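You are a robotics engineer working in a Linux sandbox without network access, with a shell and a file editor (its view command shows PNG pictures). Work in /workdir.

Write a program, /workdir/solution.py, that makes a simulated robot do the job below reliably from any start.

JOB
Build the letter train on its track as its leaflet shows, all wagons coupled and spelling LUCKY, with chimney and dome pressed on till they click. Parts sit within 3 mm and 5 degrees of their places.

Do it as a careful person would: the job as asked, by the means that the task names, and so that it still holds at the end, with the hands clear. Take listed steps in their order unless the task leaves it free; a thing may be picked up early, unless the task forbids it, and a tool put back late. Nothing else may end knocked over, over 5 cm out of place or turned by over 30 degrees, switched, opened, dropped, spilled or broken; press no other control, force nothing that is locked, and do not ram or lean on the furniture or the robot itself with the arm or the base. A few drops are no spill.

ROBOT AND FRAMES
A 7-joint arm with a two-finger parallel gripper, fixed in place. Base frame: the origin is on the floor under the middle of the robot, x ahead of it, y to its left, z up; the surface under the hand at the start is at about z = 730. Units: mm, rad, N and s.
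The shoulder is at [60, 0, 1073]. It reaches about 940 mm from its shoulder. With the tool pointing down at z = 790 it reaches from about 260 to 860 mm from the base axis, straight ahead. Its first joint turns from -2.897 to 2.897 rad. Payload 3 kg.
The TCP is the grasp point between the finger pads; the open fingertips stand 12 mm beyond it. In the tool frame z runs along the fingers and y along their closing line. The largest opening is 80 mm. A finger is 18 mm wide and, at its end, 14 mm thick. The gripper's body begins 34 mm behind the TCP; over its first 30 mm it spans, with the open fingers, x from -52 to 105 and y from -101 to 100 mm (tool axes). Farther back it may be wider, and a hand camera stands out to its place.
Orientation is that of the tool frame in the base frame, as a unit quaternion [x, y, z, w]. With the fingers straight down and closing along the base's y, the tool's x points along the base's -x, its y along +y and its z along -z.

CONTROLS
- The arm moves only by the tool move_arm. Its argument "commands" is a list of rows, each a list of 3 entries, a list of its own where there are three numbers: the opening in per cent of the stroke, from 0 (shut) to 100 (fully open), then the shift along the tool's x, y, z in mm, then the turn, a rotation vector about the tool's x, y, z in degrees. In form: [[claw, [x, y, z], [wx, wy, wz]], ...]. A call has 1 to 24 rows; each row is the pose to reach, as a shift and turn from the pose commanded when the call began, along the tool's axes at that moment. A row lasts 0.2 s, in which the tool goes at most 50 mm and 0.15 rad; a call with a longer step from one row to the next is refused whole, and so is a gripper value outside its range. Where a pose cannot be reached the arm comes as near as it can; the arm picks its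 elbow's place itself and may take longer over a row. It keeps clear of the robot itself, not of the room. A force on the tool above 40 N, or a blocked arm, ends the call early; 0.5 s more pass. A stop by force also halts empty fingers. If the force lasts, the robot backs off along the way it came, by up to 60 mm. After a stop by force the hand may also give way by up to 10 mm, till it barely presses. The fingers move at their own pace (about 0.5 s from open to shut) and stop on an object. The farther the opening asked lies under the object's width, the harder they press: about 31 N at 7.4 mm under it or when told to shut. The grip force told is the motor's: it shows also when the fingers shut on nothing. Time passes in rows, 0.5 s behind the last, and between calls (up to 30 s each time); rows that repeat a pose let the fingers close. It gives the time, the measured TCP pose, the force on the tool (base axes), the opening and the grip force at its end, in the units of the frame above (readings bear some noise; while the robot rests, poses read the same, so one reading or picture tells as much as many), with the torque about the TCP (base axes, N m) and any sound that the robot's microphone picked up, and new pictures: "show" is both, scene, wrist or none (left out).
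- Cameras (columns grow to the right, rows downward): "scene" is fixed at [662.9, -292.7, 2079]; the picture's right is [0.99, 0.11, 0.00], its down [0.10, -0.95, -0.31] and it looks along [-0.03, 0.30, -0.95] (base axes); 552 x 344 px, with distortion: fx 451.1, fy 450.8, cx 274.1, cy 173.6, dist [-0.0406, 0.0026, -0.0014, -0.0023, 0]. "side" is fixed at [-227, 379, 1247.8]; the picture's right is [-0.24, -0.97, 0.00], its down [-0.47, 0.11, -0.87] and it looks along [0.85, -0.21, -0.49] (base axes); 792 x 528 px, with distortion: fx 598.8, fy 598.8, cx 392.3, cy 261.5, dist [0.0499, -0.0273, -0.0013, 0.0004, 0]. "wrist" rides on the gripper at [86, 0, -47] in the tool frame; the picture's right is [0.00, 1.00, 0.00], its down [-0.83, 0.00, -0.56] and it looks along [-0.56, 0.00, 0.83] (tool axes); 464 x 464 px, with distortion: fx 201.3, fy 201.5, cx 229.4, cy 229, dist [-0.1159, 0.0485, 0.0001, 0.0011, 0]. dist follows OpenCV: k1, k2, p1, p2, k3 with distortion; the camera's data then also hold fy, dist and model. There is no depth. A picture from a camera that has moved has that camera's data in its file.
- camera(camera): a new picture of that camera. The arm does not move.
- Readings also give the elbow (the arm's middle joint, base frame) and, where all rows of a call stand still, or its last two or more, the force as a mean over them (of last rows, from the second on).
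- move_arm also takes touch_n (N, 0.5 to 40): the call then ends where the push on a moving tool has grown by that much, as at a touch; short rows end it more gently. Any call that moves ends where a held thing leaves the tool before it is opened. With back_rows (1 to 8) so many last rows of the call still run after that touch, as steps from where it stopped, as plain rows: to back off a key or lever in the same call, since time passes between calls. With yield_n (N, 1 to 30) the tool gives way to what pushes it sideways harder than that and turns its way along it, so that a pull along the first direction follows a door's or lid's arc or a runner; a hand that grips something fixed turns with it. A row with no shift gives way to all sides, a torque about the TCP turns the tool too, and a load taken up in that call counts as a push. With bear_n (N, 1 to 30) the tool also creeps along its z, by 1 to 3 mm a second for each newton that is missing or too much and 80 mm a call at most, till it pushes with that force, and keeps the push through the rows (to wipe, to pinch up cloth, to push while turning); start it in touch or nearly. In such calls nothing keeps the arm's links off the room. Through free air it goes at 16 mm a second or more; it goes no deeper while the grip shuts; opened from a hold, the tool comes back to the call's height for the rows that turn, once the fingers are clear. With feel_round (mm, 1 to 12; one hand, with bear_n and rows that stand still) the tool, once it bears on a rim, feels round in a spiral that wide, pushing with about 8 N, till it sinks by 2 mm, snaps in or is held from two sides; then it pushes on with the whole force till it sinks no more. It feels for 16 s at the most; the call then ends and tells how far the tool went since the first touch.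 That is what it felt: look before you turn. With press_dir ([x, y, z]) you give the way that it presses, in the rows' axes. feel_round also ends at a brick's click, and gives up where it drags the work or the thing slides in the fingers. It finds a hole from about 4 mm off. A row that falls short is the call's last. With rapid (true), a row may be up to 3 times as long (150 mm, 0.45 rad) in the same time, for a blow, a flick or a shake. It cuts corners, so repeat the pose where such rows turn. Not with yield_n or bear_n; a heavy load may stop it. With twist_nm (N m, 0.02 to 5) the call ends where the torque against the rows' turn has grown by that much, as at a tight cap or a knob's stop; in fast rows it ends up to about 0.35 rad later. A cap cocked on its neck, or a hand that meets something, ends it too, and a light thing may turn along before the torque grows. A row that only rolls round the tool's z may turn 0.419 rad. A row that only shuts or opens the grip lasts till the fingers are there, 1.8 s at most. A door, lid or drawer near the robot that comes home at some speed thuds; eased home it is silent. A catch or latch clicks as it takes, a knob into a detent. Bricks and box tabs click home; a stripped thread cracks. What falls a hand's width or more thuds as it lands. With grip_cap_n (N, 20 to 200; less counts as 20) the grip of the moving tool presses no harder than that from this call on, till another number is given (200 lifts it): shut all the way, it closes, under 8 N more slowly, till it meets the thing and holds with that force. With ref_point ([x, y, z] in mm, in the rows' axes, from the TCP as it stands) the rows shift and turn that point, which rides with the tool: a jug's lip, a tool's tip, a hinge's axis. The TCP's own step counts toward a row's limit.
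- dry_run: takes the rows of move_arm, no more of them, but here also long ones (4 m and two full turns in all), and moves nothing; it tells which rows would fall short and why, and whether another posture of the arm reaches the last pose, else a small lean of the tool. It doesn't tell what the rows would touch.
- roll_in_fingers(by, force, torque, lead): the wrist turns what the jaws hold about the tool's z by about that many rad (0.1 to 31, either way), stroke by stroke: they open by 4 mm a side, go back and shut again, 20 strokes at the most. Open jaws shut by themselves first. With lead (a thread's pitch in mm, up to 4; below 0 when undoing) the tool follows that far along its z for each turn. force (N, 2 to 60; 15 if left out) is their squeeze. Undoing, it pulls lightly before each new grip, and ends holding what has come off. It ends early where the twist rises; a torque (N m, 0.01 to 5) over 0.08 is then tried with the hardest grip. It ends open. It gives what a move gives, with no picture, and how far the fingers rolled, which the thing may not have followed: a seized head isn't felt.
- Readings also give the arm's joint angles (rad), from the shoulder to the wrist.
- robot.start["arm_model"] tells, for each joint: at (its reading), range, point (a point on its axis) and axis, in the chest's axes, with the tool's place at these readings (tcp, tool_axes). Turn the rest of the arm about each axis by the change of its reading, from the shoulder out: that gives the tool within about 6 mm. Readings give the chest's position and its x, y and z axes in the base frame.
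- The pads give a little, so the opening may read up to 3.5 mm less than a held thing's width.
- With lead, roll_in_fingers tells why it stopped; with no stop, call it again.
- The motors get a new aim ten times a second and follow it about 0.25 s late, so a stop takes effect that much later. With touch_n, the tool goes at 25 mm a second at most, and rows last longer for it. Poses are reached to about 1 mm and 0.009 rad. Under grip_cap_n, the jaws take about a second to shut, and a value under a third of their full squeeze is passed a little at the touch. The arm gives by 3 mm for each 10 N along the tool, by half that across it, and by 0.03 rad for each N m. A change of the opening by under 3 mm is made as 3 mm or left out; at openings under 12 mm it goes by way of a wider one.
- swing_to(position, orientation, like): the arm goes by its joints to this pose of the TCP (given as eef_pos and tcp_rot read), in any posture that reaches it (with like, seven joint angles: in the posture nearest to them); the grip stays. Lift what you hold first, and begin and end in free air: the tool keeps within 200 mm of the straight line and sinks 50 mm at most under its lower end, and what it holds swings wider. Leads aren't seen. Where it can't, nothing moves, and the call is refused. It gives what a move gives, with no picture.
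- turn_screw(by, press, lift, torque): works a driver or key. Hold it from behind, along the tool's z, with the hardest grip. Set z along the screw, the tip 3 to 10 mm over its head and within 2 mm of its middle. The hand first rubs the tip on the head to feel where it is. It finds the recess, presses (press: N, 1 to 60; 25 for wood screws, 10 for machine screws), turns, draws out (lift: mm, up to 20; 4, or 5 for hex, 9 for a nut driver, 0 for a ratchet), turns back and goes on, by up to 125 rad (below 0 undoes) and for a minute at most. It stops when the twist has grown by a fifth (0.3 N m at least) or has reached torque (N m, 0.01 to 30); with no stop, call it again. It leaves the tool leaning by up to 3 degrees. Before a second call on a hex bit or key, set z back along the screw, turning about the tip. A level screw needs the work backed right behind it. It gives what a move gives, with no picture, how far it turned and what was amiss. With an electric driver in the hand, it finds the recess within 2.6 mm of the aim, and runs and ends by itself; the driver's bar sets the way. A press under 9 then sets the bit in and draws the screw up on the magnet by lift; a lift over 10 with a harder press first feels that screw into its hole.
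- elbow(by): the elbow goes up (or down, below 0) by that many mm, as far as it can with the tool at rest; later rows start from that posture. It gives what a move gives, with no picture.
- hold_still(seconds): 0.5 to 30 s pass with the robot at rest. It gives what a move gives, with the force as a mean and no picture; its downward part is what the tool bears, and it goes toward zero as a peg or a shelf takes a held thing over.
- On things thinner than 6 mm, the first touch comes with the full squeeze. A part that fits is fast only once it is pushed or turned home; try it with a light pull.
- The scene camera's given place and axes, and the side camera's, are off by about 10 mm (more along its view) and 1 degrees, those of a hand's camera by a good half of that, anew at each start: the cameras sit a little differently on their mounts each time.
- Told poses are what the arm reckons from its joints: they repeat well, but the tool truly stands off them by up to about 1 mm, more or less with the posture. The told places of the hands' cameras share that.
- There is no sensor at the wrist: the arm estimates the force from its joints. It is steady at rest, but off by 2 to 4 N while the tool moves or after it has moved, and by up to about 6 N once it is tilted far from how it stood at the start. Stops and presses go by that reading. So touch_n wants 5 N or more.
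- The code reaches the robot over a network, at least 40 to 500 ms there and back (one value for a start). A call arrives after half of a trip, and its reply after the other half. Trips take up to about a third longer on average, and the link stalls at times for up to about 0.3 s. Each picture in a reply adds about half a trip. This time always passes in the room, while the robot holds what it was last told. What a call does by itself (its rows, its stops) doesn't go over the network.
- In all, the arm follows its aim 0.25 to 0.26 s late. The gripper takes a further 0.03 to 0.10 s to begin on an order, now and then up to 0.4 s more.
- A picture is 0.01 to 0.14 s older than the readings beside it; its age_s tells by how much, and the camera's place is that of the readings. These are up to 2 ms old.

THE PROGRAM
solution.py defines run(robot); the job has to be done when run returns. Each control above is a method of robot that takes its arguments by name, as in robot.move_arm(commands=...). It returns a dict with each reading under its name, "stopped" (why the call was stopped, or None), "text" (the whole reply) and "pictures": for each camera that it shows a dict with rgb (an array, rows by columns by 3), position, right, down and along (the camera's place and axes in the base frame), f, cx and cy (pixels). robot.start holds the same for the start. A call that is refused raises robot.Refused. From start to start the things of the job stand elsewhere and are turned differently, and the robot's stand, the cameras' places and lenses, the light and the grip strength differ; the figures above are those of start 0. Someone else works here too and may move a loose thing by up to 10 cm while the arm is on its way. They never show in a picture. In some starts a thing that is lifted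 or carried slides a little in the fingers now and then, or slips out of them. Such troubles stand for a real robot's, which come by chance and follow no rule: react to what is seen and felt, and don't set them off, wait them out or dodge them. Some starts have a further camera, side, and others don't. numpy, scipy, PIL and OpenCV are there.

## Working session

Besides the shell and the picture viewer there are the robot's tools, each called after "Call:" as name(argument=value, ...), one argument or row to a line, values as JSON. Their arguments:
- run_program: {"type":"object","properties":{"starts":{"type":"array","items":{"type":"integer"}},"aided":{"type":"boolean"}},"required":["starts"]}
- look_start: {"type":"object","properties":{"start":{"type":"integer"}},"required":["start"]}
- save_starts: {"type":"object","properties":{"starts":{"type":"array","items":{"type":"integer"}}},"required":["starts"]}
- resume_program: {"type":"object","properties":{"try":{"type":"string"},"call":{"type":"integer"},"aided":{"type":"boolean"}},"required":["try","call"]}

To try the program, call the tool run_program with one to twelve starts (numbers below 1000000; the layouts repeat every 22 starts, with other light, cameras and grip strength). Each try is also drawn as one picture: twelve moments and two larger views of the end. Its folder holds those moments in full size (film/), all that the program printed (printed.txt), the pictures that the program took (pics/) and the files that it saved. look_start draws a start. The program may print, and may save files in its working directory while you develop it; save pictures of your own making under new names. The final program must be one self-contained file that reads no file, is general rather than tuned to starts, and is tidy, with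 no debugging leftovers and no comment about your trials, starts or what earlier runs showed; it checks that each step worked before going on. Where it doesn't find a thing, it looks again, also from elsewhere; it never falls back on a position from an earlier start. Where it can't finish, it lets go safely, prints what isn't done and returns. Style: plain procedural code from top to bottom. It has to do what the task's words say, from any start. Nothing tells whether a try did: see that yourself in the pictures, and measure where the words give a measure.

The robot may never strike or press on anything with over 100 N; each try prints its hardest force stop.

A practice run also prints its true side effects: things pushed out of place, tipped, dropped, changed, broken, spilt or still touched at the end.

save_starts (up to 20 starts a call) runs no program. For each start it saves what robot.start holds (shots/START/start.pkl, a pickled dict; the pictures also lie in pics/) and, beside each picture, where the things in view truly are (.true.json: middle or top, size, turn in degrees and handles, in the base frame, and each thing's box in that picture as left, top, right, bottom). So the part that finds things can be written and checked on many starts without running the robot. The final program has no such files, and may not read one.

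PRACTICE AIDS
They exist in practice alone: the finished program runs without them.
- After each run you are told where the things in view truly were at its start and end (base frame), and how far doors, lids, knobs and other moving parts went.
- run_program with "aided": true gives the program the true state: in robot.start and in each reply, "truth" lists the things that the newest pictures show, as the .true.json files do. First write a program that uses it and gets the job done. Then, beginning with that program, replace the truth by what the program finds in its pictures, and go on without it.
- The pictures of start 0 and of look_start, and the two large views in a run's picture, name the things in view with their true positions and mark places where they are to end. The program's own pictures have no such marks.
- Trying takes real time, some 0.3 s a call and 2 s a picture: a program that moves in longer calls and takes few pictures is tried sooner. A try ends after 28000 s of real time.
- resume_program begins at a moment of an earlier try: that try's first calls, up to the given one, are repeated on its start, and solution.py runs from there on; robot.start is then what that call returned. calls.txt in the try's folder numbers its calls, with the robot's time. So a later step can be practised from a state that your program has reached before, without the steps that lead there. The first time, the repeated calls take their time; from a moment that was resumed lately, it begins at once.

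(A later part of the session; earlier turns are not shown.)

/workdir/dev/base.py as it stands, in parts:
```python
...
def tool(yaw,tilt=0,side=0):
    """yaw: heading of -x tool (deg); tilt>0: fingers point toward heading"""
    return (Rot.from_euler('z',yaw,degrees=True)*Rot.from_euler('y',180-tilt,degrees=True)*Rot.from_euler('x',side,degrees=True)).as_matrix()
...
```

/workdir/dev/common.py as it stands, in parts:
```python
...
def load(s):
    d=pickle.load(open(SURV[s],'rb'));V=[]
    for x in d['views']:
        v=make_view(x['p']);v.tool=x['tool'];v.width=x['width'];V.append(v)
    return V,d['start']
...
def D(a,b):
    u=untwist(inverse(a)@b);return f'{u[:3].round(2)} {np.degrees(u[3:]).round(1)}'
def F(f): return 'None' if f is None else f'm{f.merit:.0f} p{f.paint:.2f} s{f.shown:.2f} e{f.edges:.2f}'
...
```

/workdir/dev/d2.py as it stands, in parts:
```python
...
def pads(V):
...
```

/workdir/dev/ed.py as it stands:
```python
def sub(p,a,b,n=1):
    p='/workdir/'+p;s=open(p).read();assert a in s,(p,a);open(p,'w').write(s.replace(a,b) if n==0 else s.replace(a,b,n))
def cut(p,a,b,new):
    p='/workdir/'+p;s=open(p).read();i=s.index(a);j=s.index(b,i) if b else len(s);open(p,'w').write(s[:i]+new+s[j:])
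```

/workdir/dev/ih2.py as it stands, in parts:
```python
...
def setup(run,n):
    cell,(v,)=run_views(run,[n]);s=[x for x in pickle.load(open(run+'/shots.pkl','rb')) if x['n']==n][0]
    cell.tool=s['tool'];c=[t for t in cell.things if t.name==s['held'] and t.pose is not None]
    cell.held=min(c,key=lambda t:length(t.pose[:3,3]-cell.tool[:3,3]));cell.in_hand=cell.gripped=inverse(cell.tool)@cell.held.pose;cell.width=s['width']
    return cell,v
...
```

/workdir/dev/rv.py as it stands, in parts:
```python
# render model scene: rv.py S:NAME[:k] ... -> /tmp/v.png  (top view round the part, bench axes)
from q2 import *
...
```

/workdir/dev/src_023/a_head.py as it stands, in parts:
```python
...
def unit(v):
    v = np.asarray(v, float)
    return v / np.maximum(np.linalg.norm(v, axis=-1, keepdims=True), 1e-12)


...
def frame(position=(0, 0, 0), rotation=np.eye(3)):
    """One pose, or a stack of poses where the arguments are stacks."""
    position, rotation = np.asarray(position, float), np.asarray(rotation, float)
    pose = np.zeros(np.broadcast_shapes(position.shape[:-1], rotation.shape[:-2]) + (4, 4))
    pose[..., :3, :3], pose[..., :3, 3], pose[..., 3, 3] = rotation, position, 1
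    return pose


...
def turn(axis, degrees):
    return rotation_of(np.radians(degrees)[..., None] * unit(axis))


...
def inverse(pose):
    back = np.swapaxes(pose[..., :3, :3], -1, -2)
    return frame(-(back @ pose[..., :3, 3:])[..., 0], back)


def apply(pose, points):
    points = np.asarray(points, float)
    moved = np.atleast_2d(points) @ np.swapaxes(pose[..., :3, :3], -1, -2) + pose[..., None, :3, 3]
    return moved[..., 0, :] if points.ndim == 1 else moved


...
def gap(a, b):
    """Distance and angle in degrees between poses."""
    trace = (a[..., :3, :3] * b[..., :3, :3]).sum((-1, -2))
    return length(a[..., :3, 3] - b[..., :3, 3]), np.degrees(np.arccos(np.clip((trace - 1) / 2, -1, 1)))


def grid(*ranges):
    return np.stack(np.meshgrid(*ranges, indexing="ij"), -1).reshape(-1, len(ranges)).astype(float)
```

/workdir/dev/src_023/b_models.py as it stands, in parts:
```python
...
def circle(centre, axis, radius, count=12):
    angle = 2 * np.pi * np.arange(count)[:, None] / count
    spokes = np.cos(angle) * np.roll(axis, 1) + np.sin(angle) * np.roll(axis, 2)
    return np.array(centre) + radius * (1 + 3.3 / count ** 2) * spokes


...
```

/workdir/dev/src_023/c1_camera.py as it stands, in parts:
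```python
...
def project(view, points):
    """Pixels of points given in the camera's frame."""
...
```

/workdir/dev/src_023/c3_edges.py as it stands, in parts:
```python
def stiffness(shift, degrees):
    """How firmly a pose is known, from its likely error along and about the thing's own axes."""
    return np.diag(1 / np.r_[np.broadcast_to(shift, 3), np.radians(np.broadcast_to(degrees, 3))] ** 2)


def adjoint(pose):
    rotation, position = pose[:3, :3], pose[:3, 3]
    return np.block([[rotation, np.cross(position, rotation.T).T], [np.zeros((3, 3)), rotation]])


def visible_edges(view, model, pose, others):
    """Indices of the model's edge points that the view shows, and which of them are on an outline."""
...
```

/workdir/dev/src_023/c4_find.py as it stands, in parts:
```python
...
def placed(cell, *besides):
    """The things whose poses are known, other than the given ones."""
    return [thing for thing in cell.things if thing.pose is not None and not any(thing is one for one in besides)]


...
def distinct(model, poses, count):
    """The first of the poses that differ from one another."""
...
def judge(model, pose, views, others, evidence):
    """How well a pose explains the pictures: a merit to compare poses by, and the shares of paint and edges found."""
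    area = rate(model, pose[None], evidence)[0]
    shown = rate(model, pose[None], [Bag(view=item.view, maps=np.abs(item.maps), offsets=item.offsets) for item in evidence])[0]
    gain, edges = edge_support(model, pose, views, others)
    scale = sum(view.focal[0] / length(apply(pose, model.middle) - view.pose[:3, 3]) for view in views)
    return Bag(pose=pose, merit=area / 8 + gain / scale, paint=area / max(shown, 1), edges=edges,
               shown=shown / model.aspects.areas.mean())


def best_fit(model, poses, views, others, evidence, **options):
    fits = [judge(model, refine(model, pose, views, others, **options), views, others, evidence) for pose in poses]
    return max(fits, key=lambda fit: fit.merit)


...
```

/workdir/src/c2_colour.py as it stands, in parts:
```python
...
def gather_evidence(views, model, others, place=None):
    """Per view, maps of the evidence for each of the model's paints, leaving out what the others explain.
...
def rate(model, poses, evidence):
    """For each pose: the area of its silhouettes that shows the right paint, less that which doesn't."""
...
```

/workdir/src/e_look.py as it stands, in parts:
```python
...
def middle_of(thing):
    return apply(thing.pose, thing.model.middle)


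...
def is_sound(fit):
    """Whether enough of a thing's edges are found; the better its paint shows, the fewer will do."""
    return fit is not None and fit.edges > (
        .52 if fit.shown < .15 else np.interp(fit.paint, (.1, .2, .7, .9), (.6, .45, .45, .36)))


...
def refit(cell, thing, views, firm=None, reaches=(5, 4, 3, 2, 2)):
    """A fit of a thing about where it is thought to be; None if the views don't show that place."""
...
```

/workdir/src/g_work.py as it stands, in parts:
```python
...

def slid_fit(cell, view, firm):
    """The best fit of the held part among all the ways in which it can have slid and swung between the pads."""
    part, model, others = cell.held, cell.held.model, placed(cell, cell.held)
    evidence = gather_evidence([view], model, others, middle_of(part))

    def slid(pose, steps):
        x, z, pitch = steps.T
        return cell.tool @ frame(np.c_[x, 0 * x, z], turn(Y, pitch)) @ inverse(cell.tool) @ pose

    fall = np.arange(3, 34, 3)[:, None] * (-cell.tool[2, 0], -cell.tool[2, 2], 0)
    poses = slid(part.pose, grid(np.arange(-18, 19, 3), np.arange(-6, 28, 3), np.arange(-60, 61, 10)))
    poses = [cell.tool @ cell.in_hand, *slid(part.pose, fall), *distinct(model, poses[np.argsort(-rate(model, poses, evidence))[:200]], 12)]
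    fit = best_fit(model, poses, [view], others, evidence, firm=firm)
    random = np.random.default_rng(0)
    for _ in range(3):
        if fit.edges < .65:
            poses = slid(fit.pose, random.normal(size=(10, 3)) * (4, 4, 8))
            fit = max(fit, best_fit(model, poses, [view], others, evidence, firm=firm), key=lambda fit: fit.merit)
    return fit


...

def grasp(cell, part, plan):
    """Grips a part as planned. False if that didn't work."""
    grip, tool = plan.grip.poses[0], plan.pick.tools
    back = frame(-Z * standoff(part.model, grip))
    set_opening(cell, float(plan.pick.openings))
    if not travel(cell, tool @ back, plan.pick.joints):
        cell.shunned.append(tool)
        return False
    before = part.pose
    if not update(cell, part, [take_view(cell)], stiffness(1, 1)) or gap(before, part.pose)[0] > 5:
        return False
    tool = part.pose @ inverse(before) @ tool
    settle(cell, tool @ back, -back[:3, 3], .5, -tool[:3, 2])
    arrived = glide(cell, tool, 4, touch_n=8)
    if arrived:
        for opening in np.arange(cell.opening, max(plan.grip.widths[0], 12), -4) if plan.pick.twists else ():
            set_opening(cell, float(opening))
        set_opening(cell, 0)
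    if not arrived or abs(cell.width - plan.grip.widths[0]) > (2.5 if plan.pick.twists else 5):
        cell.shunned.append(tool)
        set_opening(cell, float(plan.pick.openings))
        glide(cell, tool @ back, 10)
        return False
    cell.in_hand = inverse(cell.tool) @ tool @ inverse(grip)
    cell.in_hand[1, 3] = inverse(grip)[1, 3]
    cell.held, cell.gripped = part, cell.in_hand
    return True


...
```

```bash
cd /workdir/dev && cat > ih3.py <<'E'
from common import *
R=pickle.load(open('/tmp/ih_a.pkl','rb'))+pickle.load(open('/tmp/ih_b.pkl','rb'))
print(len(R),np.mean([r['t'] for r in R]),sum(not r['r0'] for r in R),sum(not r['r'] for r in R))
for r in R:
    d=gap(r['o'],r['new'])
    if d[0]>1.5 or d[1]>4 or not r['r']: print(r['run'].split('/')[-1],r['n'],r['name'],r['r0'],r['r'],D(inverse(r['b']),inverse(r['new'])),'|',F(r['fits'][0]),'|',F(r['fits'][-1]))
E
python ih3.py
```

```text
966 0.32973292994449843 18 5
023_start111 31 wagon False True [-0.17 -0.17 -5.25] [ 0.3  0.6 -0.3] | m31 p0.33 s0.63 e0.25 | m309 p0.73 s0.61 e0.89
023_start111 100 roof True True [ 3.57  0.54 -6.66] [  1.3 -18.4   2.1] | m60 p0.14 s0.53 e0.63 | m119 p0.86 s0.48 e0.62
023_start114 99 roof True True [ 13.25   0.35 -11.06] [  0.  -12.   -0.1] | m143 p0.64 s0.66 e0.78 | m169 p0.96 s0.83 e0.49
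023_start114 120 dome True True [16.14  0.87 -8.6 ] [-1.3 -8.5 -0.2] | m21 p0.72 s0.67 e0.42 | m38 p1.00 s0.82 e0.50
023_start116 98 roof True True [ 14.82   1.12 -13.9 ] [2.8 8.9 2.5] | m140 p0.94 s0.63 e0.58 | m180 p0.99 s0.95 e0.40
023_start116 99 roof True True [  6.54   0.11 -11.75] [ -0.2 -17.7  -0.5] | m76 p0.11 s0.49 e0.79 | m117 p0.80 s0.41 e0.73
023_start116 101 roof True True [  7.37   0.54 -14.54] [  1.  -27.7   0.4] | m89 p0.15 s0.50 e0.85 | m107 p0.78 s0.36 e0.70
023_start117 124 chimney False False [0. 0. 0.] [0. 0. 0.] | m10 p0.88 s0.23 e0.28 | m17 p0.96 s0.37 e0.22
023_start119 175 K True True [ 3.06  0.09 -4.62] [  0.2 -11.2  -2.1] | m130 p0.69 s0.43 e0.69 | m144 p1.00 s0.48 e0.64
023_start121 99 wagon True True [-1.9   0.67 -6.48] [ 3.4 -3.1  1. ] | m154 p0.77 s0.84 e0.26 | m522 p0.94 s0.96 e0.89
023_start121 147 chimney True True [-0.32 -0.36 -4.04] [  0.3 -18.5  -1.4] | m12 p0.40 s0.04 e0.66 | m28 p0.53 s0.06 e0.87
023_start121 158 dome True True [ 34.32   0.43 -16.14] [ -1.7 -13.4  -0.1] | m26 p1.00 s0.50 e0.59 | m38 p1.00 s0.86 e0.44
026_start125 89 cab True True [ 2.28 -0.1  -1.13] [ 0.5 -5.   1. ] | m233 p1.00 s0.66 e0.47 | m310 p1.00 s0.81 e0.53
026_start125 107 chimney True False [0. 0. 0.] [0. 0. 0.] | m23 p0.96 s0.30 e0.54 | m38 p0.97 s0.75 e0.26
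026_start125 119 dome True True [18.92  0.06 -8.61] [ -0.4 -13.5   0.1] | m23 p0.83 s0.65 e0.39 | m39 p0.99 s0.80 e0.56
026_start125 120 dome True True [ 21.38   0.62 -14.17] [ 2.3 -3.4 -0.3] | m26 p0.86 s0.71 e0.41 | m45 p1.00 s0.92 e0.70
026_start125 121 dome True True [23.4  -0.75 -1.24] [ -1.5 -16.1  -0.4] | m19 p0.86 s0.57 e0.30 | m36 p0.84 s0.72 e0.69
026_start129 37 wagon False True [-0.35 -0.62 -3.84] [ 0.1  0.1 -0.2] | m96 p0.76 s0.58 e0.25 | m277 p0.87 s0.66 e0.67
026_start129 38 wagon False True [-0.42 -0.54 -3.76] [ 0.1  0.2 -0.2] | m96 p0.75 s0.57 e0.26 | m278 p0.85 s0.65 e0.68
026_start129 105 cab True True [  0.11  -0.53 -25.15] [ 0.  -0.4 -0.2] | m89 p0.28 s0.66 e0.56 | m403 p1.00 s0.85 e0.94
026_start129 106 cab False True [  0.39   0.6  -24.82] [ 1.  -0.9 -0.3] | m-37 p-0.34 s0.32 e0.34 | m197 p1.00 s0.21 e0.95
026_start129 107 cab False True [  0.41   0.58 -24.83] [ 1.  -0.9 -0.3] | m-34 p-0.34 s0.32 e0.36 | m197 p1.00 s0.20 e0.96
026_start129 370 roof True True [ 19.07  -0.29 -13.55] [ -0.2 -16.1  -1. ] | m114 p0.46 s0.65 e0.75 | m144 p1.00 s0.71 e0.43
026_start129 495 C True True [-6.64  0.82  0.77] [ 0.3  8.1 -0.7] | m114 p0.98 s0.38 e0.61 | m137 p0.84 s0.39 e0.74
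026_start129 512 Y True True [ 6.15  0.1  -4.49] [ 0.4 -9.5 -0.5] | m114 p0.89 s0.46 e0.58 | m138 p0.98 s0.57 e0.53
024_start115 96 roof True True [ 18.8    1.03 -15.66] [  1.2 -13.9   1.4] | m137 p0.59 s0.58 e0.86 | m165 p0.96 s0.77 e0.62
024_start115 97 roof True True [ 22.22  -0.06 -16.81] [ -0.1 -15.4   0.2] | m142 p0.51 s0.77 e0.84 | m189 p1.00 s0.86 e0.59
024_start118 47 wagon False True [-0.47 -0.31 -4.1 ] [ 0.2 -0.7 -0.1] | m74 p0.57 s0.67 e0.22 | m326 p0.87 s0.65 e0.84
024_start118 48 wagon False True [-0.56 -0.41 -4.18] [ 0.2 -0.8 -0.1] | m70 p0.55 s0.67 e0.22 | m324 p0.87 s0.65 e0.83
024_start122 74 boiler True True [15.1  -0.72 -8.31] [-0.1 -9.5  0.1] | m312 p0.81 s0.97 e0.56 | m352 p0.94 s1.08 e0.48
024_start122 75 boiler True True [14.27 -0.17 -4.59] [  0.1 -18.8   0.3] | m321 p0.75 s0.94 e0.66 | m348 p0.95 s1.04 e0.52
024_start124 21 chassis True True [ 0.62  0.61 -5.66] [-0.3  0.2  0.1] | m93 p0.48 s0.71 e0.21 | m544 p0.88 s0.85 e0.77
024_start124 42 wagon False False [0. 0. 0.] [0. 0. 0.] | m106 p0.52 s0.62 e0.39 | m132 p0.83 s0.68 e0.23
024_start124 43 wagon False True [-0.07  0.22  0.48] [-0.2 -6.9  0.2] | m105 p0.54 s0.62 e0.38 | m289 p0.78 s0.51 e0.95
024_start124 84 boiler False True [  1.84  -0.75 -12.39] [-0.8 -4.   0.5] | m-20 p0.30 s0.65 e0.11 | m249 p0.99 s0.68 e0.47
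024_start124 89 boiler True True [ 14.16   0.86 -11.21] [ 1.4 -3.2  1.4] | m300 p0.75 s0.89 e0.59 | m328 p0.99 s1.06 e0.38
024_start126 124 roof True False [0. 0. 0.] [0. 0. 0.] | m20 p-0.26 s0.62 e0.66 | m33 p-0.07 s0.55 e0.60
024_start17 64 wagon False True [-0.1  -0.21 -6.33] [-0.1 -0.  -0.1] | m39 p0.57 s0.41 e0.26 | m277 p0.87 s0.43 e0.82
024_start17 65 wagon False True [-0.08 -0.22 -6.25] [ 0.   0.  -0.1] | m45 p0.56 s0.41 e0.28 | m277 p0.87 s0.43 e0.82
024_start17 80 wagon True True [-0.71  0.1  -2.81] [ 0.   0.2 -0.1] | m131 p0.71 s0.65 e0.34 | m360 p0.89 s0.63 e0.96
024_start17 174 C True True [-0.67  0.05 -2.26] [ 0.9  0.6 -0.3] | m168 p0.97 s0.53 e0.60 | m195 p0.98 s0.55 e0.72
026_start130 57 wagon False True [-1.62  0.55 -3.99] [-0.7  3.4  0.1] | m57 p0.81 s0.46 e0.20 | m303 p0.90 s0.51 e0.77
026_start130 123 dome True True [ 17.4    0.58 -31.61] [ 1.4 13.5  0.1] | m18 p0.84 s0.60 e0.28 | m39 p1.00 s0.98 e0.36
026_start130 124 dome True True [ 16.98  -0.15 -15.02] [-1.3 -0.7 -0.6] | m31 p0.91 s0.79 e0.41 | m46 p0.99 s0.92 e0.55
026_start131 99 roof True True [ 20.22  -0.18 -12.35] [  0.3 -29.3   0.6] | m47 p0.05 s0.54 e0.66 | m99 p0.95 s0.51 e0.42
026_start131 178 K True True [ 7.75  0.02 -5.69] [ -1.4 -13.1  -2.8] | m143 p0.86 s0.44 e0.69 | m158 p1.00 s0.55 e0.61
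026_start134 93 roof False True [ 16.16  -0.26 -11.52] [ -0.5 -38.8  -0.7] | m12 p-0.19 s0.57 e0.58 | m99 p0.94 s0.28 e0.66
026_start134 94 roof False True [ 15.23  -0.32 -11.49] [ -0.8 -38.9  -1.8] | m12 p-0.20 s0.57 e0.58 | m99 p0.93 s0.28 e0.66
026_start134 95 roof True True [ 15.4    0.45 -10.98] [  1.1 -26.7   2.1] | m35 p-0.16 s0.58 e0.72 | m105 p0.96 s0.38 e0.59
026_start134 115 dome True True [20.3  -0.38 -9.97] [  0.5 -10.   -0.1] | m23 p0.78 s0.64 e0.47 | m41 p1.00 s0.80 e0.62
026_start135 91 boiler False False [0. 0. 0.] [0. 0. 0.] | m129 p0.60 s0.48 e0.45 | m127 p0.60 s0.48 e0.44
026_start143 89 wagon True True [ 11.71   0.63 -16.93] [  0.9 -10.4  -2.3] | m151 p0.78 s0.83 e0.24 | m293 p0.89 s1.04 e0.39
```

```bash
cd /workdir/dev && cat > ih4.py <<'E'
from ih2 import *
R=pickle.load(open('/tmp/ih_a.pkl','rb'))+pickle.load(open('/tmp/ih_b.pkl','rb'))
ims=[]
for a in sys.argv[1:]:
    s,n=a.split('@');r=[r for r in R if r['run'].endswith('start'+s) and r['n']==int(n)][0]
    cell,v=setup(r['run'],r['n']);k=2;im=cv2.resize(v.raw[...,::-1],None,fx=k,fy=k,interpolation=cv2.INTER_CUBIC)
    im=(255*(im/255.)**.7).astype(np.uint8)
    for f,c in ((r['fits'][0],(255,255,0)),(r['fits'][-1],(255,0,255))):
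        t=cell.held;idx,_=visible_edges(v,t.model,f.pose,[])
        for p in project(v,apply(inverse(v.pose)@f.pose,t.model.edges.points[idx])): cv2.circle(im,tuple(((p+.5)*k-.5).round().astype(int).tolist()),1,c,-1)
    x=im[170*k:420*k,120*k:340*k].copy();cv2.putText(x,a,(5,20),0,.7,(255,255,255),2);ims.append(x)
while len(ims)%4: ims.append(ims[0]*0)
cv2.imwrite('/tmp/v.png',np.vstack([np.hstack(ims[i:i+4]) for i in range(0,len(ims),4)]))
E
python ih4.py 134@93 131@99 143@89 124@84 135@91 117@124 124@42 125@120
```

```text
(no output)
```

View /tmp/v.png

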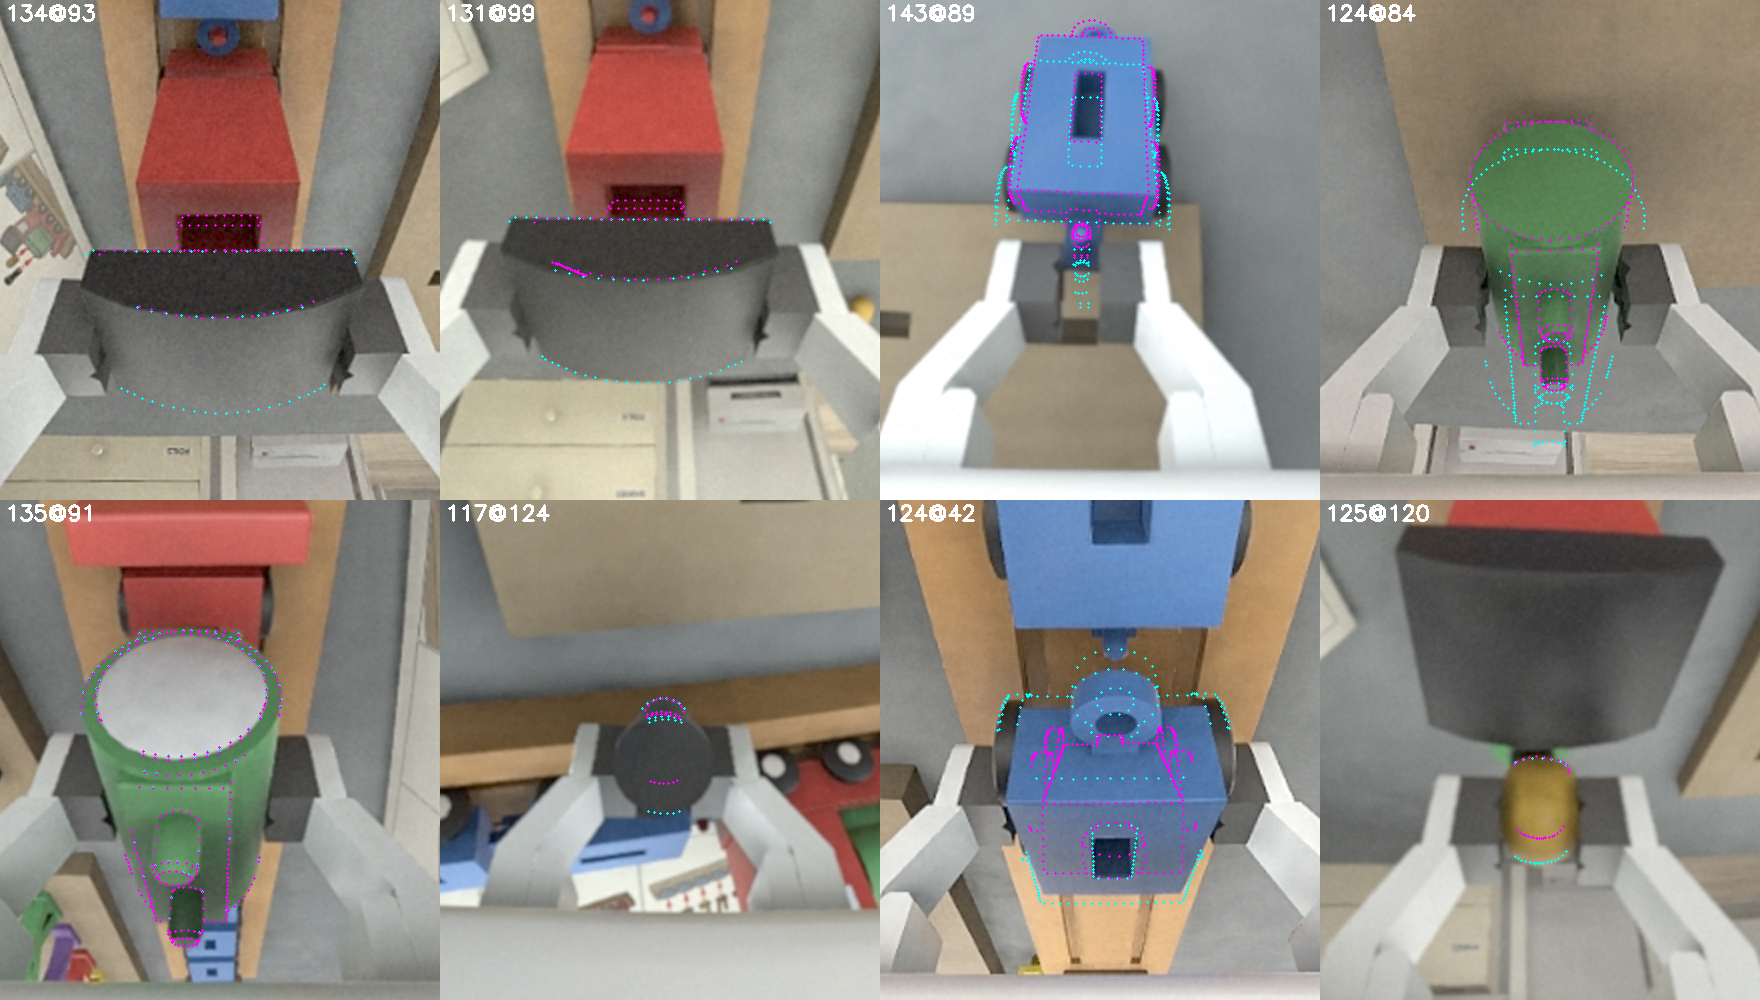

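```bash
cd /workdir && python - <<'E'
import sys;sys.path.insert(0,'dev')
from ed import *
sub('src/c4_find.py','paint=area / max(shown, 1), edges=edges,','paint=area / max(shown, 1), edges=edges, gain=gain,')
cut('src/g_work.py','def slid_fit','def grasp','''def held_merit(fit):
    """How well a fit explains a close picture, in which gloss makes the paint a poor guide."""
    return fit.gain + 30 * fit.paint


def slid_fit(cell, view, firm):
    """The best fit of the held part among the ways in which it can have slid and swung between the pads."""
    part, model, others = cell.held, cell.held.model, placed(cell, cell.held)
    evidence = gather_evidence([view], model, others, middle_of(part))

    def slid(pose, steps):
        x, z, pitch = steps.T
        return cell.tool @ frame(np.c_[x, 0 * x, z], turn(Y, pitch)) @ inverse(cell.tool) @ pose

    def best(poses):
        return max((best_fit(model, [pose], [view], others, evidence, firm=firm) for pose in poses), key=held_merit)

    fallen = slid(part.pose, np.arange(2, 31, 2)[:, None] * (-cell.tool[2, 0], -cell.tool[2, 2], 0))
    swung = slid(part.pose, grid([0], [0], np.arange(-26, 27, 4)))
    poses = slid(part.pose, grid(np.arange(-18, 19, 3), np.arange(-6, 28, 3), np.arange(-60, 61, 10)))
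    fit = best([cell.tool @ cell.in_hand, *fallen, *swung,
                *distinct(model, poses[np.argsort(-rate(model, poses, evidence))[:200]], 10)])
    random = np.random.default_rng(0)
    for _ in range(3):
        if fit.edges < .65:
            fit = best([fit.pose, *slid(fit.pose, random.normal(size=(10, 3)) * (4, 4, 8))])
    return fit


def see_in_hand(cell, view):
    """Finds how the held part sits between the fingers; False if the picture doesn't show it there.

    One picture tells little along its line of sight, so the part is taken to be as gripped unless it has clearly slid.
    """
    part, lever = cell.held, adjoint(cell.gripped)
    firm, loose = (lever.T @ stiffness(*errors) @ lever for errors in (((.8, .8, .8), (1, 1.5, 1)), ((4, .8, 4), (3, 12, 3))))
    sight = unit(part.model.middle - apply(inverse(cell.gripped) @ cell.lens, np.zeros(3)))
    depth = np.r_[sight, np.cross(part.model.middle, sight)] / .08
    part.pose = cell.tool @ cell.gripped
    fits = [refit(cell, part, [view], firm + np.outer(depth, depth)), slid_fit(cell, view, loose)]
    cell.fits=fits
    fit = max(filter(None, fits), key=lambda fit: held_merit(fit) + 40 * fit.edges * (fit is fits[0]))
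    if is_sound(fit):
        cell.in_hand = inverse(cell.tool) @ fit.pose
        cell.gripped = cell.gripped if fit is fits[0] else cell.in_hand
    part.pose = cell.tool @ cell.in_hand
    return is_sound(fit)


''')
E
cd dev; (OMP_NUM_THREADS=1 timeout 570 python ih2.py /tmp/ih_a.pkl 023 026_start12 & OMP_NUM_THREADS=1 timeout 570 python ih2.py /tmp/ih_b.pkl 024 026_start13 026_start14; wait); ls -la /tmp/ih_*; cat > ih3.py <<'E'
from common import *
R=pickle.load(open('/tmp/ih_a.pkl','rb'))+pickle.load(open('/tmp/ih_b.pkl','rb'))
print(len(R),np.mean([r['t'] for r in R]),sum(not r['r0'] for r in R),sum(not r['r'] for r in R))
G=lambda f:'None' if f is None else f'g{f.gain:.0f} p{f.paint:.2f} e{f.edges:.2f}'
for r in R:
    a,b=r['fits'];d=gap(a.pose,b.pose) if a else (9,9)
    if (d[0]>1.5 or d[1]>4) and (a is None or held_merit(b)>held_merit(a)+15) or not r['r']: print(r['run'].split('start')[-1],r['n'],r['name'],int(r['r']),D(inverse(r['b']),inverse(inverse(r['tool'])@b.pose)),'|',G(a),'|',G(b))
E
python ih3.py
```

```text
-rw-r--r-- 1 agent agent 561123 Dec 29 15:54 /tmp/ih_a.pkl
-rw-r--r-- 1 agent agent 649166 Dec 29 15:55 /tmp/ih_b.pkl
966 0.7859564024962747 18 1
111 30 wagon 1 [-0.16 -0.19 -5.35] [ 0.3  0.6 -0.3] | g-70 p0.33 e0.25 | g378 p0.73 e0.88
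111 31 wagon 1 [-0.17 -0.17 -5.25] [ 0.3  0.6 -0.3] | g-67 p0.33 e0.25 | g385 p0.73 e0.89
111 99 roof 1 [-1.17  0.13  0.82] [ 0.4 -0.3  0.3] | g83 p0.84 e0.58 | g104 p0.83 e0.64
111 100 roof 1 [-1.63  0.26  0.94] [-0.5 -0.8 -0.4] | g100 p0.14 e0.63 | g177 p0.10 e0.85
113 119 chimney 1 [-2.1  -0.49  4.69] [ 1.4 10.1  0.9] | g28 p0.85 e0.76 | g45 p0.88 e0.84
113 130 dome 1 [ 1.55  0.54 -1.77] [-0.2 -0.3 -0. ] | g10 p0.90 e0.55 | g26 p0.95 e0.88
114 119 dome 1 [ 2.26 -0.36 -2.01] [ 0.4 -1.2 -0.1] | g1 p0.90 e0.36 | g27 p0.98 e0.79
114 120 dome 1 [-2.37  0.36  1.54] [-0.3  5.2  0. ] | g4 p0.72 e0.42 | g27 p0.78 e0.78
116 98 roof 1 [-1.62 -0.53  1.46] [-0.1 -1.3 -0.2] | g59 p0.94 e0.58 | g101 p0.94 e0.69
116 110 chimney 1 [-0.51  0.01 -4.04] [  0.3 -13.6  -0. ] | g19 p0.44 e0.66 | g37 p0.75 e0.81
117 29 wagon 1 [  9.95  -0.2  -21.36] [-0.1 -8.8  0.1] | g-104 p-0.01 e0.16 | g281 p0.92 e0.87
117 56 wagon 1 [ 0.58  0.07 -3.1 ] [ 0.1 -0.3  0. ] | g124 p0.85 e0.54 | g350 p0.91 e0.90
117 124 chimney 0 [-0.41  0.25  8.06] [ 2.5 19.3  5.2] | g-5 p0.88 e0.28 | g3 p0.98 e0.42
119 98 cab 1 [-0.94  0.87  1.05] [-0.4  1.3  0.1] | g205 p1.00 e0.89 | g291 p1.00 e1.10
119 108 roof 1 [-0.85 -0.15  0.94] [ 0.8 -0.9  0.4] | g116 p0.46 e0.66 | g159 p0.44 e0.78
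119 128 dome 1 [ 3.  -0.5 -2.5] [-0.5 -0.3 -0.1] | g15 p0.85 e0.62 | g27 p0.94 e0.86
119 167 C 1 [ 1.04  0.59 -0.86] [ 0.8 -3.3  0.6] | g156 p0.99 e0.61 | g251 p1.00 e0.73
121 77 wagon 1 [-1.69 -0.3   0.12] [-0.2 10.3  0. ] | g-5 p0.85 e0.34 | g233 p0.88 e0.66
121 99 wagon 1 [-1.91  0.68 -6.45] [ 3.3 -3.1  0.9] | g-62 p0.77 e0.26 | g415 p0.94 e0.89
121 147 chimney 1 [-0.32 -0.36 -4.04] [  0.3 -18.5  -1.4] | g22 p0.40 e0.66 | g55 p0.53 e0.87
121 239 C 1 [-1.09  0.25  0.77] [ 0.4 -0.2  0.6] | g188 p1.00 e0.67 | g249 p1.00 e0.76
121 240 C 1 [ 1.12 -0.1  -1.  ] [0.8 0.1 1.3] | g171 p0.93 e0.63 | g224 p0.94 e0.72
125 119 dome 1 [ 2.43  0.2  -1.39] [ -0.7 -10.    0.2] | g2 p0.83 e0.39 | g25 p0.94 e0.77
125 120 dome 1 [-2.67 -0.19  1.84] [ 0.1 10.5 -0.1] | g4 p0.86 e0.41 | g21 p0.85 e0.71
125 122 dome 1 [13.32 -0.67  2.79] [ -0.3 -28.4   0.4] | g13 p0.75 e0.72 | g29 p0.80 e0.96
125 135 L 1 [ 2.51  0.18 -3.01] [ 0.7 -5.3  0. ] | g32 p0.66 e0.41 | g50 p1.00 e0.45
128 55 wagon 1 [-0.31 -0.14 -4.18] [-0.7  1.7  0. ] | g-53 p0.68 e0.26 | g334 p0.92 e0.91
128 115 chimney 1 [-0.91 -0.17  1.08] [ 0.6  3.  -0.7] | g37 p0.94 e0.90 | g53 p0.94 e1.03
128 116 chimney 1 [-1.84 -0.03 -1.66] [  0.2 -11.4   0.3] | g28 p0.51 e0.78 | g45 p0.67 e0.85
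129 21 chassis 1 [-0.51 -0.47 -5.71] [0.1 0.7 0. ] | g-221 p0.54 e0.15 | g346 p0.86 e0.66
129 22 chassis 1 [-0.59 -0.43 -5.62] [0.1 0.7 0. ] | g-228 p0.54 e0.15 | g354 p0.86 e0.66
129 37 wagon 1 [-0.4  -0.59 -3.79] [ 0.1  0.  -0.2] | g-70 p0.76 e0.25 | g218 p0.86 e0.67
129 38 wagon 1 [-0.46 -0.51 -3.7 ] [ 0.1  0.  -0.2] | g-60 p0.75 e0.26 | g230 p0.85 e0.69
129 105 cab 1 [  0.11  -0.53 -25.15] [ 0.  -0.4 -0.2] | g56 p0.28 e0.56 | g224 p1.00 e0.94
129 106 cab 1 [  0.39   0.6  -24.82] [ 1.  -0.9 -0.3] | g-2 p-0.34 e0.34 | g233 p1.00 e0.95
129 107 cab 1 [  0.41   0.58 -24.83] [ 1.  -0.9 -0.3] | g3 p-0.34 e0.36 | g235 p1.00 e0.96
129 379 chimney 1 [-1.87  0.03  4.93] [ 0.3 11.   0.9] | g26 p0.34 e0.71 | g34 p0.88 e0.70
129 488 C 1 [ 1.83 -0.06 -0.59] [-0.9 -1.2  0. ] | g169 p0.95 e0.63 | g248 p0.97 e0.76
129 494 C 1 [-15.22  -0.04 -13.45] [-0.1  0.5  1.1] | g-38 p-0.16 e0.14 | g98 p0.98 e0.70
129 495 C 1 [-3.21  0.62  2.91] [ 0.2  2.7 -0.5] | g73 p0.98 e0.61 | g120 p0.90 e0.79
118 47 wagon 1 [-0.47 -0.31 -4.1 ] [ 0.2 -0.7 -0.1] | g-73 p0.57 e0.22 | g293 p0.87 e0.84
118 48 wagon 1 [-0.54 -0.41 -4.19] [ 0.2 -0.8 -0.1] | g-75 p0.55 e0.22 | g292 p0.87 e0.83
118 87 wagon 1 [ 0.72  0.42 -3.69] [-0.5  1.1 -0.2] | g-120 p0.80 e0.19 | g358 p0.96 e0.82
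118 137 chimney 1 [-4.04  0.12 -2.14] [ -0.2 -17.3   0.3] | g35 p-0.08 e0.85 | g47 p0.00 e0.82
118 170 U 1 [-1.78 -0.09 -0.04] [-0.1 -0.  -0.4] | g223 p0.81 e0.63 | g358 p0.80 e0.78
120 101 chimney 1 [ 0.35  0.06 -3.41] [ -0.6 -12.   -0.5] | g42 p0.92 e0.97 | g63 p0.90 e1.08
122 101 chimney 1 [-1.96 -0.11  0.66] [ 1.2  0.4 -0.4] | g57 p0.95 e0.80 | g75 p0.93 e0.91
122 119 dome 1 [ 2.48 -0.31 -0.77] [ 0.7 -5.4 -0.1] | g5 p0.92 e0.44 | g32 p0.98 e0.88
122 167 Y 1 [ 0.18 -0.39  0.4 ] [-0.5 -2.4  0.2] | g189 p1.00 e0.60 | g288 p0.98 e0.70
123 149 chimney 1 [-0.08 -0.08 -3.06] [  0.2 -12.2  -0.8] | g42 p1.00 e0.90 | g70 p0.99 e1.06
124 21 chassis 1 [-0.23  0.69 -5.  ] [-0.4 -0.3  0.2] | g-119 p0.48 e0.21 | g381 p0.89 e0.79
124 22 chassis 1 [-1.03  0.27  0.98] [-0.3 -0.7  0.3] | g278 p0.88 e0.67 | g415 p0.88 e0.83
124 42 wagon 1 [0.1  0.23 0.41] [-0.  -6.9  0.3] | g22 p0.52 e0.39 | g358 p0.78 e0.95
124 43 wagon 1 [0.05 0.14 0.41] [-0.  -6.9  0.3] | g16 p0.54 e0.38 | g352 p0.79 e0.94
124 84 boiler 1 [  1.83  -0.75 -12.37] [-0.8 -4.1  0.5] | g-154 p0.30 e0.11 | g83 p0.99 e0.48
124 128 dome 1 [ 3.26 -0.04 -1.87] [ 0.1 -9.1 -0.2] | g1 p0.95 e0.37 | g27 p0.99 e0.89
17 44 wagon 1 [-0.73  0.03 -6.62] [ 0.1 -0.  -0.2] | g-71 p0.49 e0.23 | g375 p0.88 e0.96
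17 45 wagon 1 [-0.82  0.13 -6.53] [ 0.1 -0.  -0.2] | g-83 p0.49 e0.21 | g376 p0.87 e0.96
17 64 wagon 1 [-0.1  -0.21 -6.33] [-0.1 -0.  -0.1] | g-58 p0.57 e0.26 | g304 p0.87 e0.82
17 65 wagon 1 [-0.08 -0.22 -6.25] [ 0.   0.  -0.1] | g-43 p0.56 e0.28 | g303 p0.87 e0.82
17 80 wagon 1 [-0.7   0.1  -2.82] [ 0.   0.2 -0.1] | g-8 p0.71 e0.34 | g367 p0.89 e0.96
17 167 C 1 [ 1.76  0.05 -0.5 ] [ 0.1 -0.5 -0.3] | g173 p0.99 e0.62 | g246 p0.99 e0.74
17 174 C 1 [-0.13  0.14 -2.32] [ 1.  -0.2 -0.3] | g114 p0.97 e0.60 | g156 p0.98 e0.72
17 175 C 1 [ 2.41 -0.33 -2.14] [-0.2 -1.4  0.6] | g123 p0.98 e0.64 | g170 p0.99 e0.75
130 21 chassis 1 [-0.02  0.3  -2.41] [ 0.7 -0.3  0.1] | g-124 p0.58 e0.23 | g355 p0.86 e0.69
130 57 wagon 1 [-1.62  0.55 -3.99] [-0.7  3.4  0.1] | g-113 p0.81 e0.20 | g341 p0.90 e0.77
130 123 dome 1 [-15.64  -0.33   3.37] [ 0.2 51.1 -0.2] | g-5 p0.84 e0.28 | g17 p0.87 e0.58
130 124 dome 1 [12.66 -0.16 -0.13] [  0.4 -18.1   0. ] | g5 p0.91 e0.41 | g19 p0.96 e0.59
130 183 U 1 [ 0.76  0.63 -2.23] [-0.2 -0.8  0.3] | g131 p0.66 e0.54 | g194 p0.67 e0.63
131 146 U 1 [  1.25   0.07 -11.71] [ 0.7 -1.1  0.8] | g-39 p0.22 e0.30 | g289 p0.82 e0.73
134 93 roof 1 [ 16.16  -0.26 -11.52] [ -0.5 -38.8  -0.7] | g70 p-0.19 e0.58 | g98 p0.94 e0.66
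134 94 roof 1 [ 15.13  -0.37 -11.51] [ -0.9 -39.   -1.9] | g72 p-0.20 e0.58 | g103 p0.79 e0.67
134 103 chimney 1 [-0.44 -0.45  0.68] [ -0.7 -13.1  -1.7] | g33 p1.00 e0.76 | g51 p0.99 e0.81
134 104 chimney 1 [-0.02 -0.09 -0.17] [ 0.6 -8.   0.3] | g39 p0.98 e0.83 | g60 p0.96 e0.96
134 115 dome 1 [ 1.84 -0.32 -0.92] [ 0.6 -4.7  0. ] | g7 p0.78 e0.47 | g27 p0.86 e0.82
135 43 wagon 1 [ -0.2    0.15 -13.02] [-0.9 -0.5 -0.2] | g-151 p0.15 e0.13 | g436 p0.90 e0.95
135 78 wagon 1 [ 0.52 -0.08 -3.21] [0.  3.4 0.1] | g-41 p0.80 e0.30 | g420 p0.91 e0.84
135 129 dome 1 [ 3.4  -0.1  -2.34] [ 0.6 -4.8 -0.1] | g-4 p0.92 e0.28 | g24 p0.98 e0.78
135 132 dome 1 [11.74 -0.49  8.11] [  2.2 -49.3  -1.2] | g11 p0.87 e0.77 | g25 p0.92 e0.94
135 133 dome 1 [11.85 -0.4   8.48] [  2.4 -51.4  -1.6] | g13 p0.86 e0.83 | g26 p0.97 e0.95
143 55 wagon 1 [ -0.42  -0.15 -10.23] [0.3 0.3 0.1] | g-136 p0.49 e0.14 | g242 p0.95 e0.69
143 56 wagon 1 [-0.65 -0.17 -3.11] [-0.2  3.4  0. ] | g-10 p0.80 e0.34 | g343 p0.84 e0.80
143 69 wagon 1 [-1.45 -0.19 -0.01] [-0.5  7.2  0.1] | g29 p0.89 e0.39 | g318 p0.87 e0.78
143 89 wagon 1 [-2.45  0.57 -7.41] [ 2.9 -3.1 -0.2] | g-67 p0.78 e0.24 | g386 p0.94 e0.87
143 179 C 1 [ 1.57  0.23 -0.91] [-0.2  2.5 -0.8] | g178 p0.92 e0.63 | g245 p0.95 e0.75
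```

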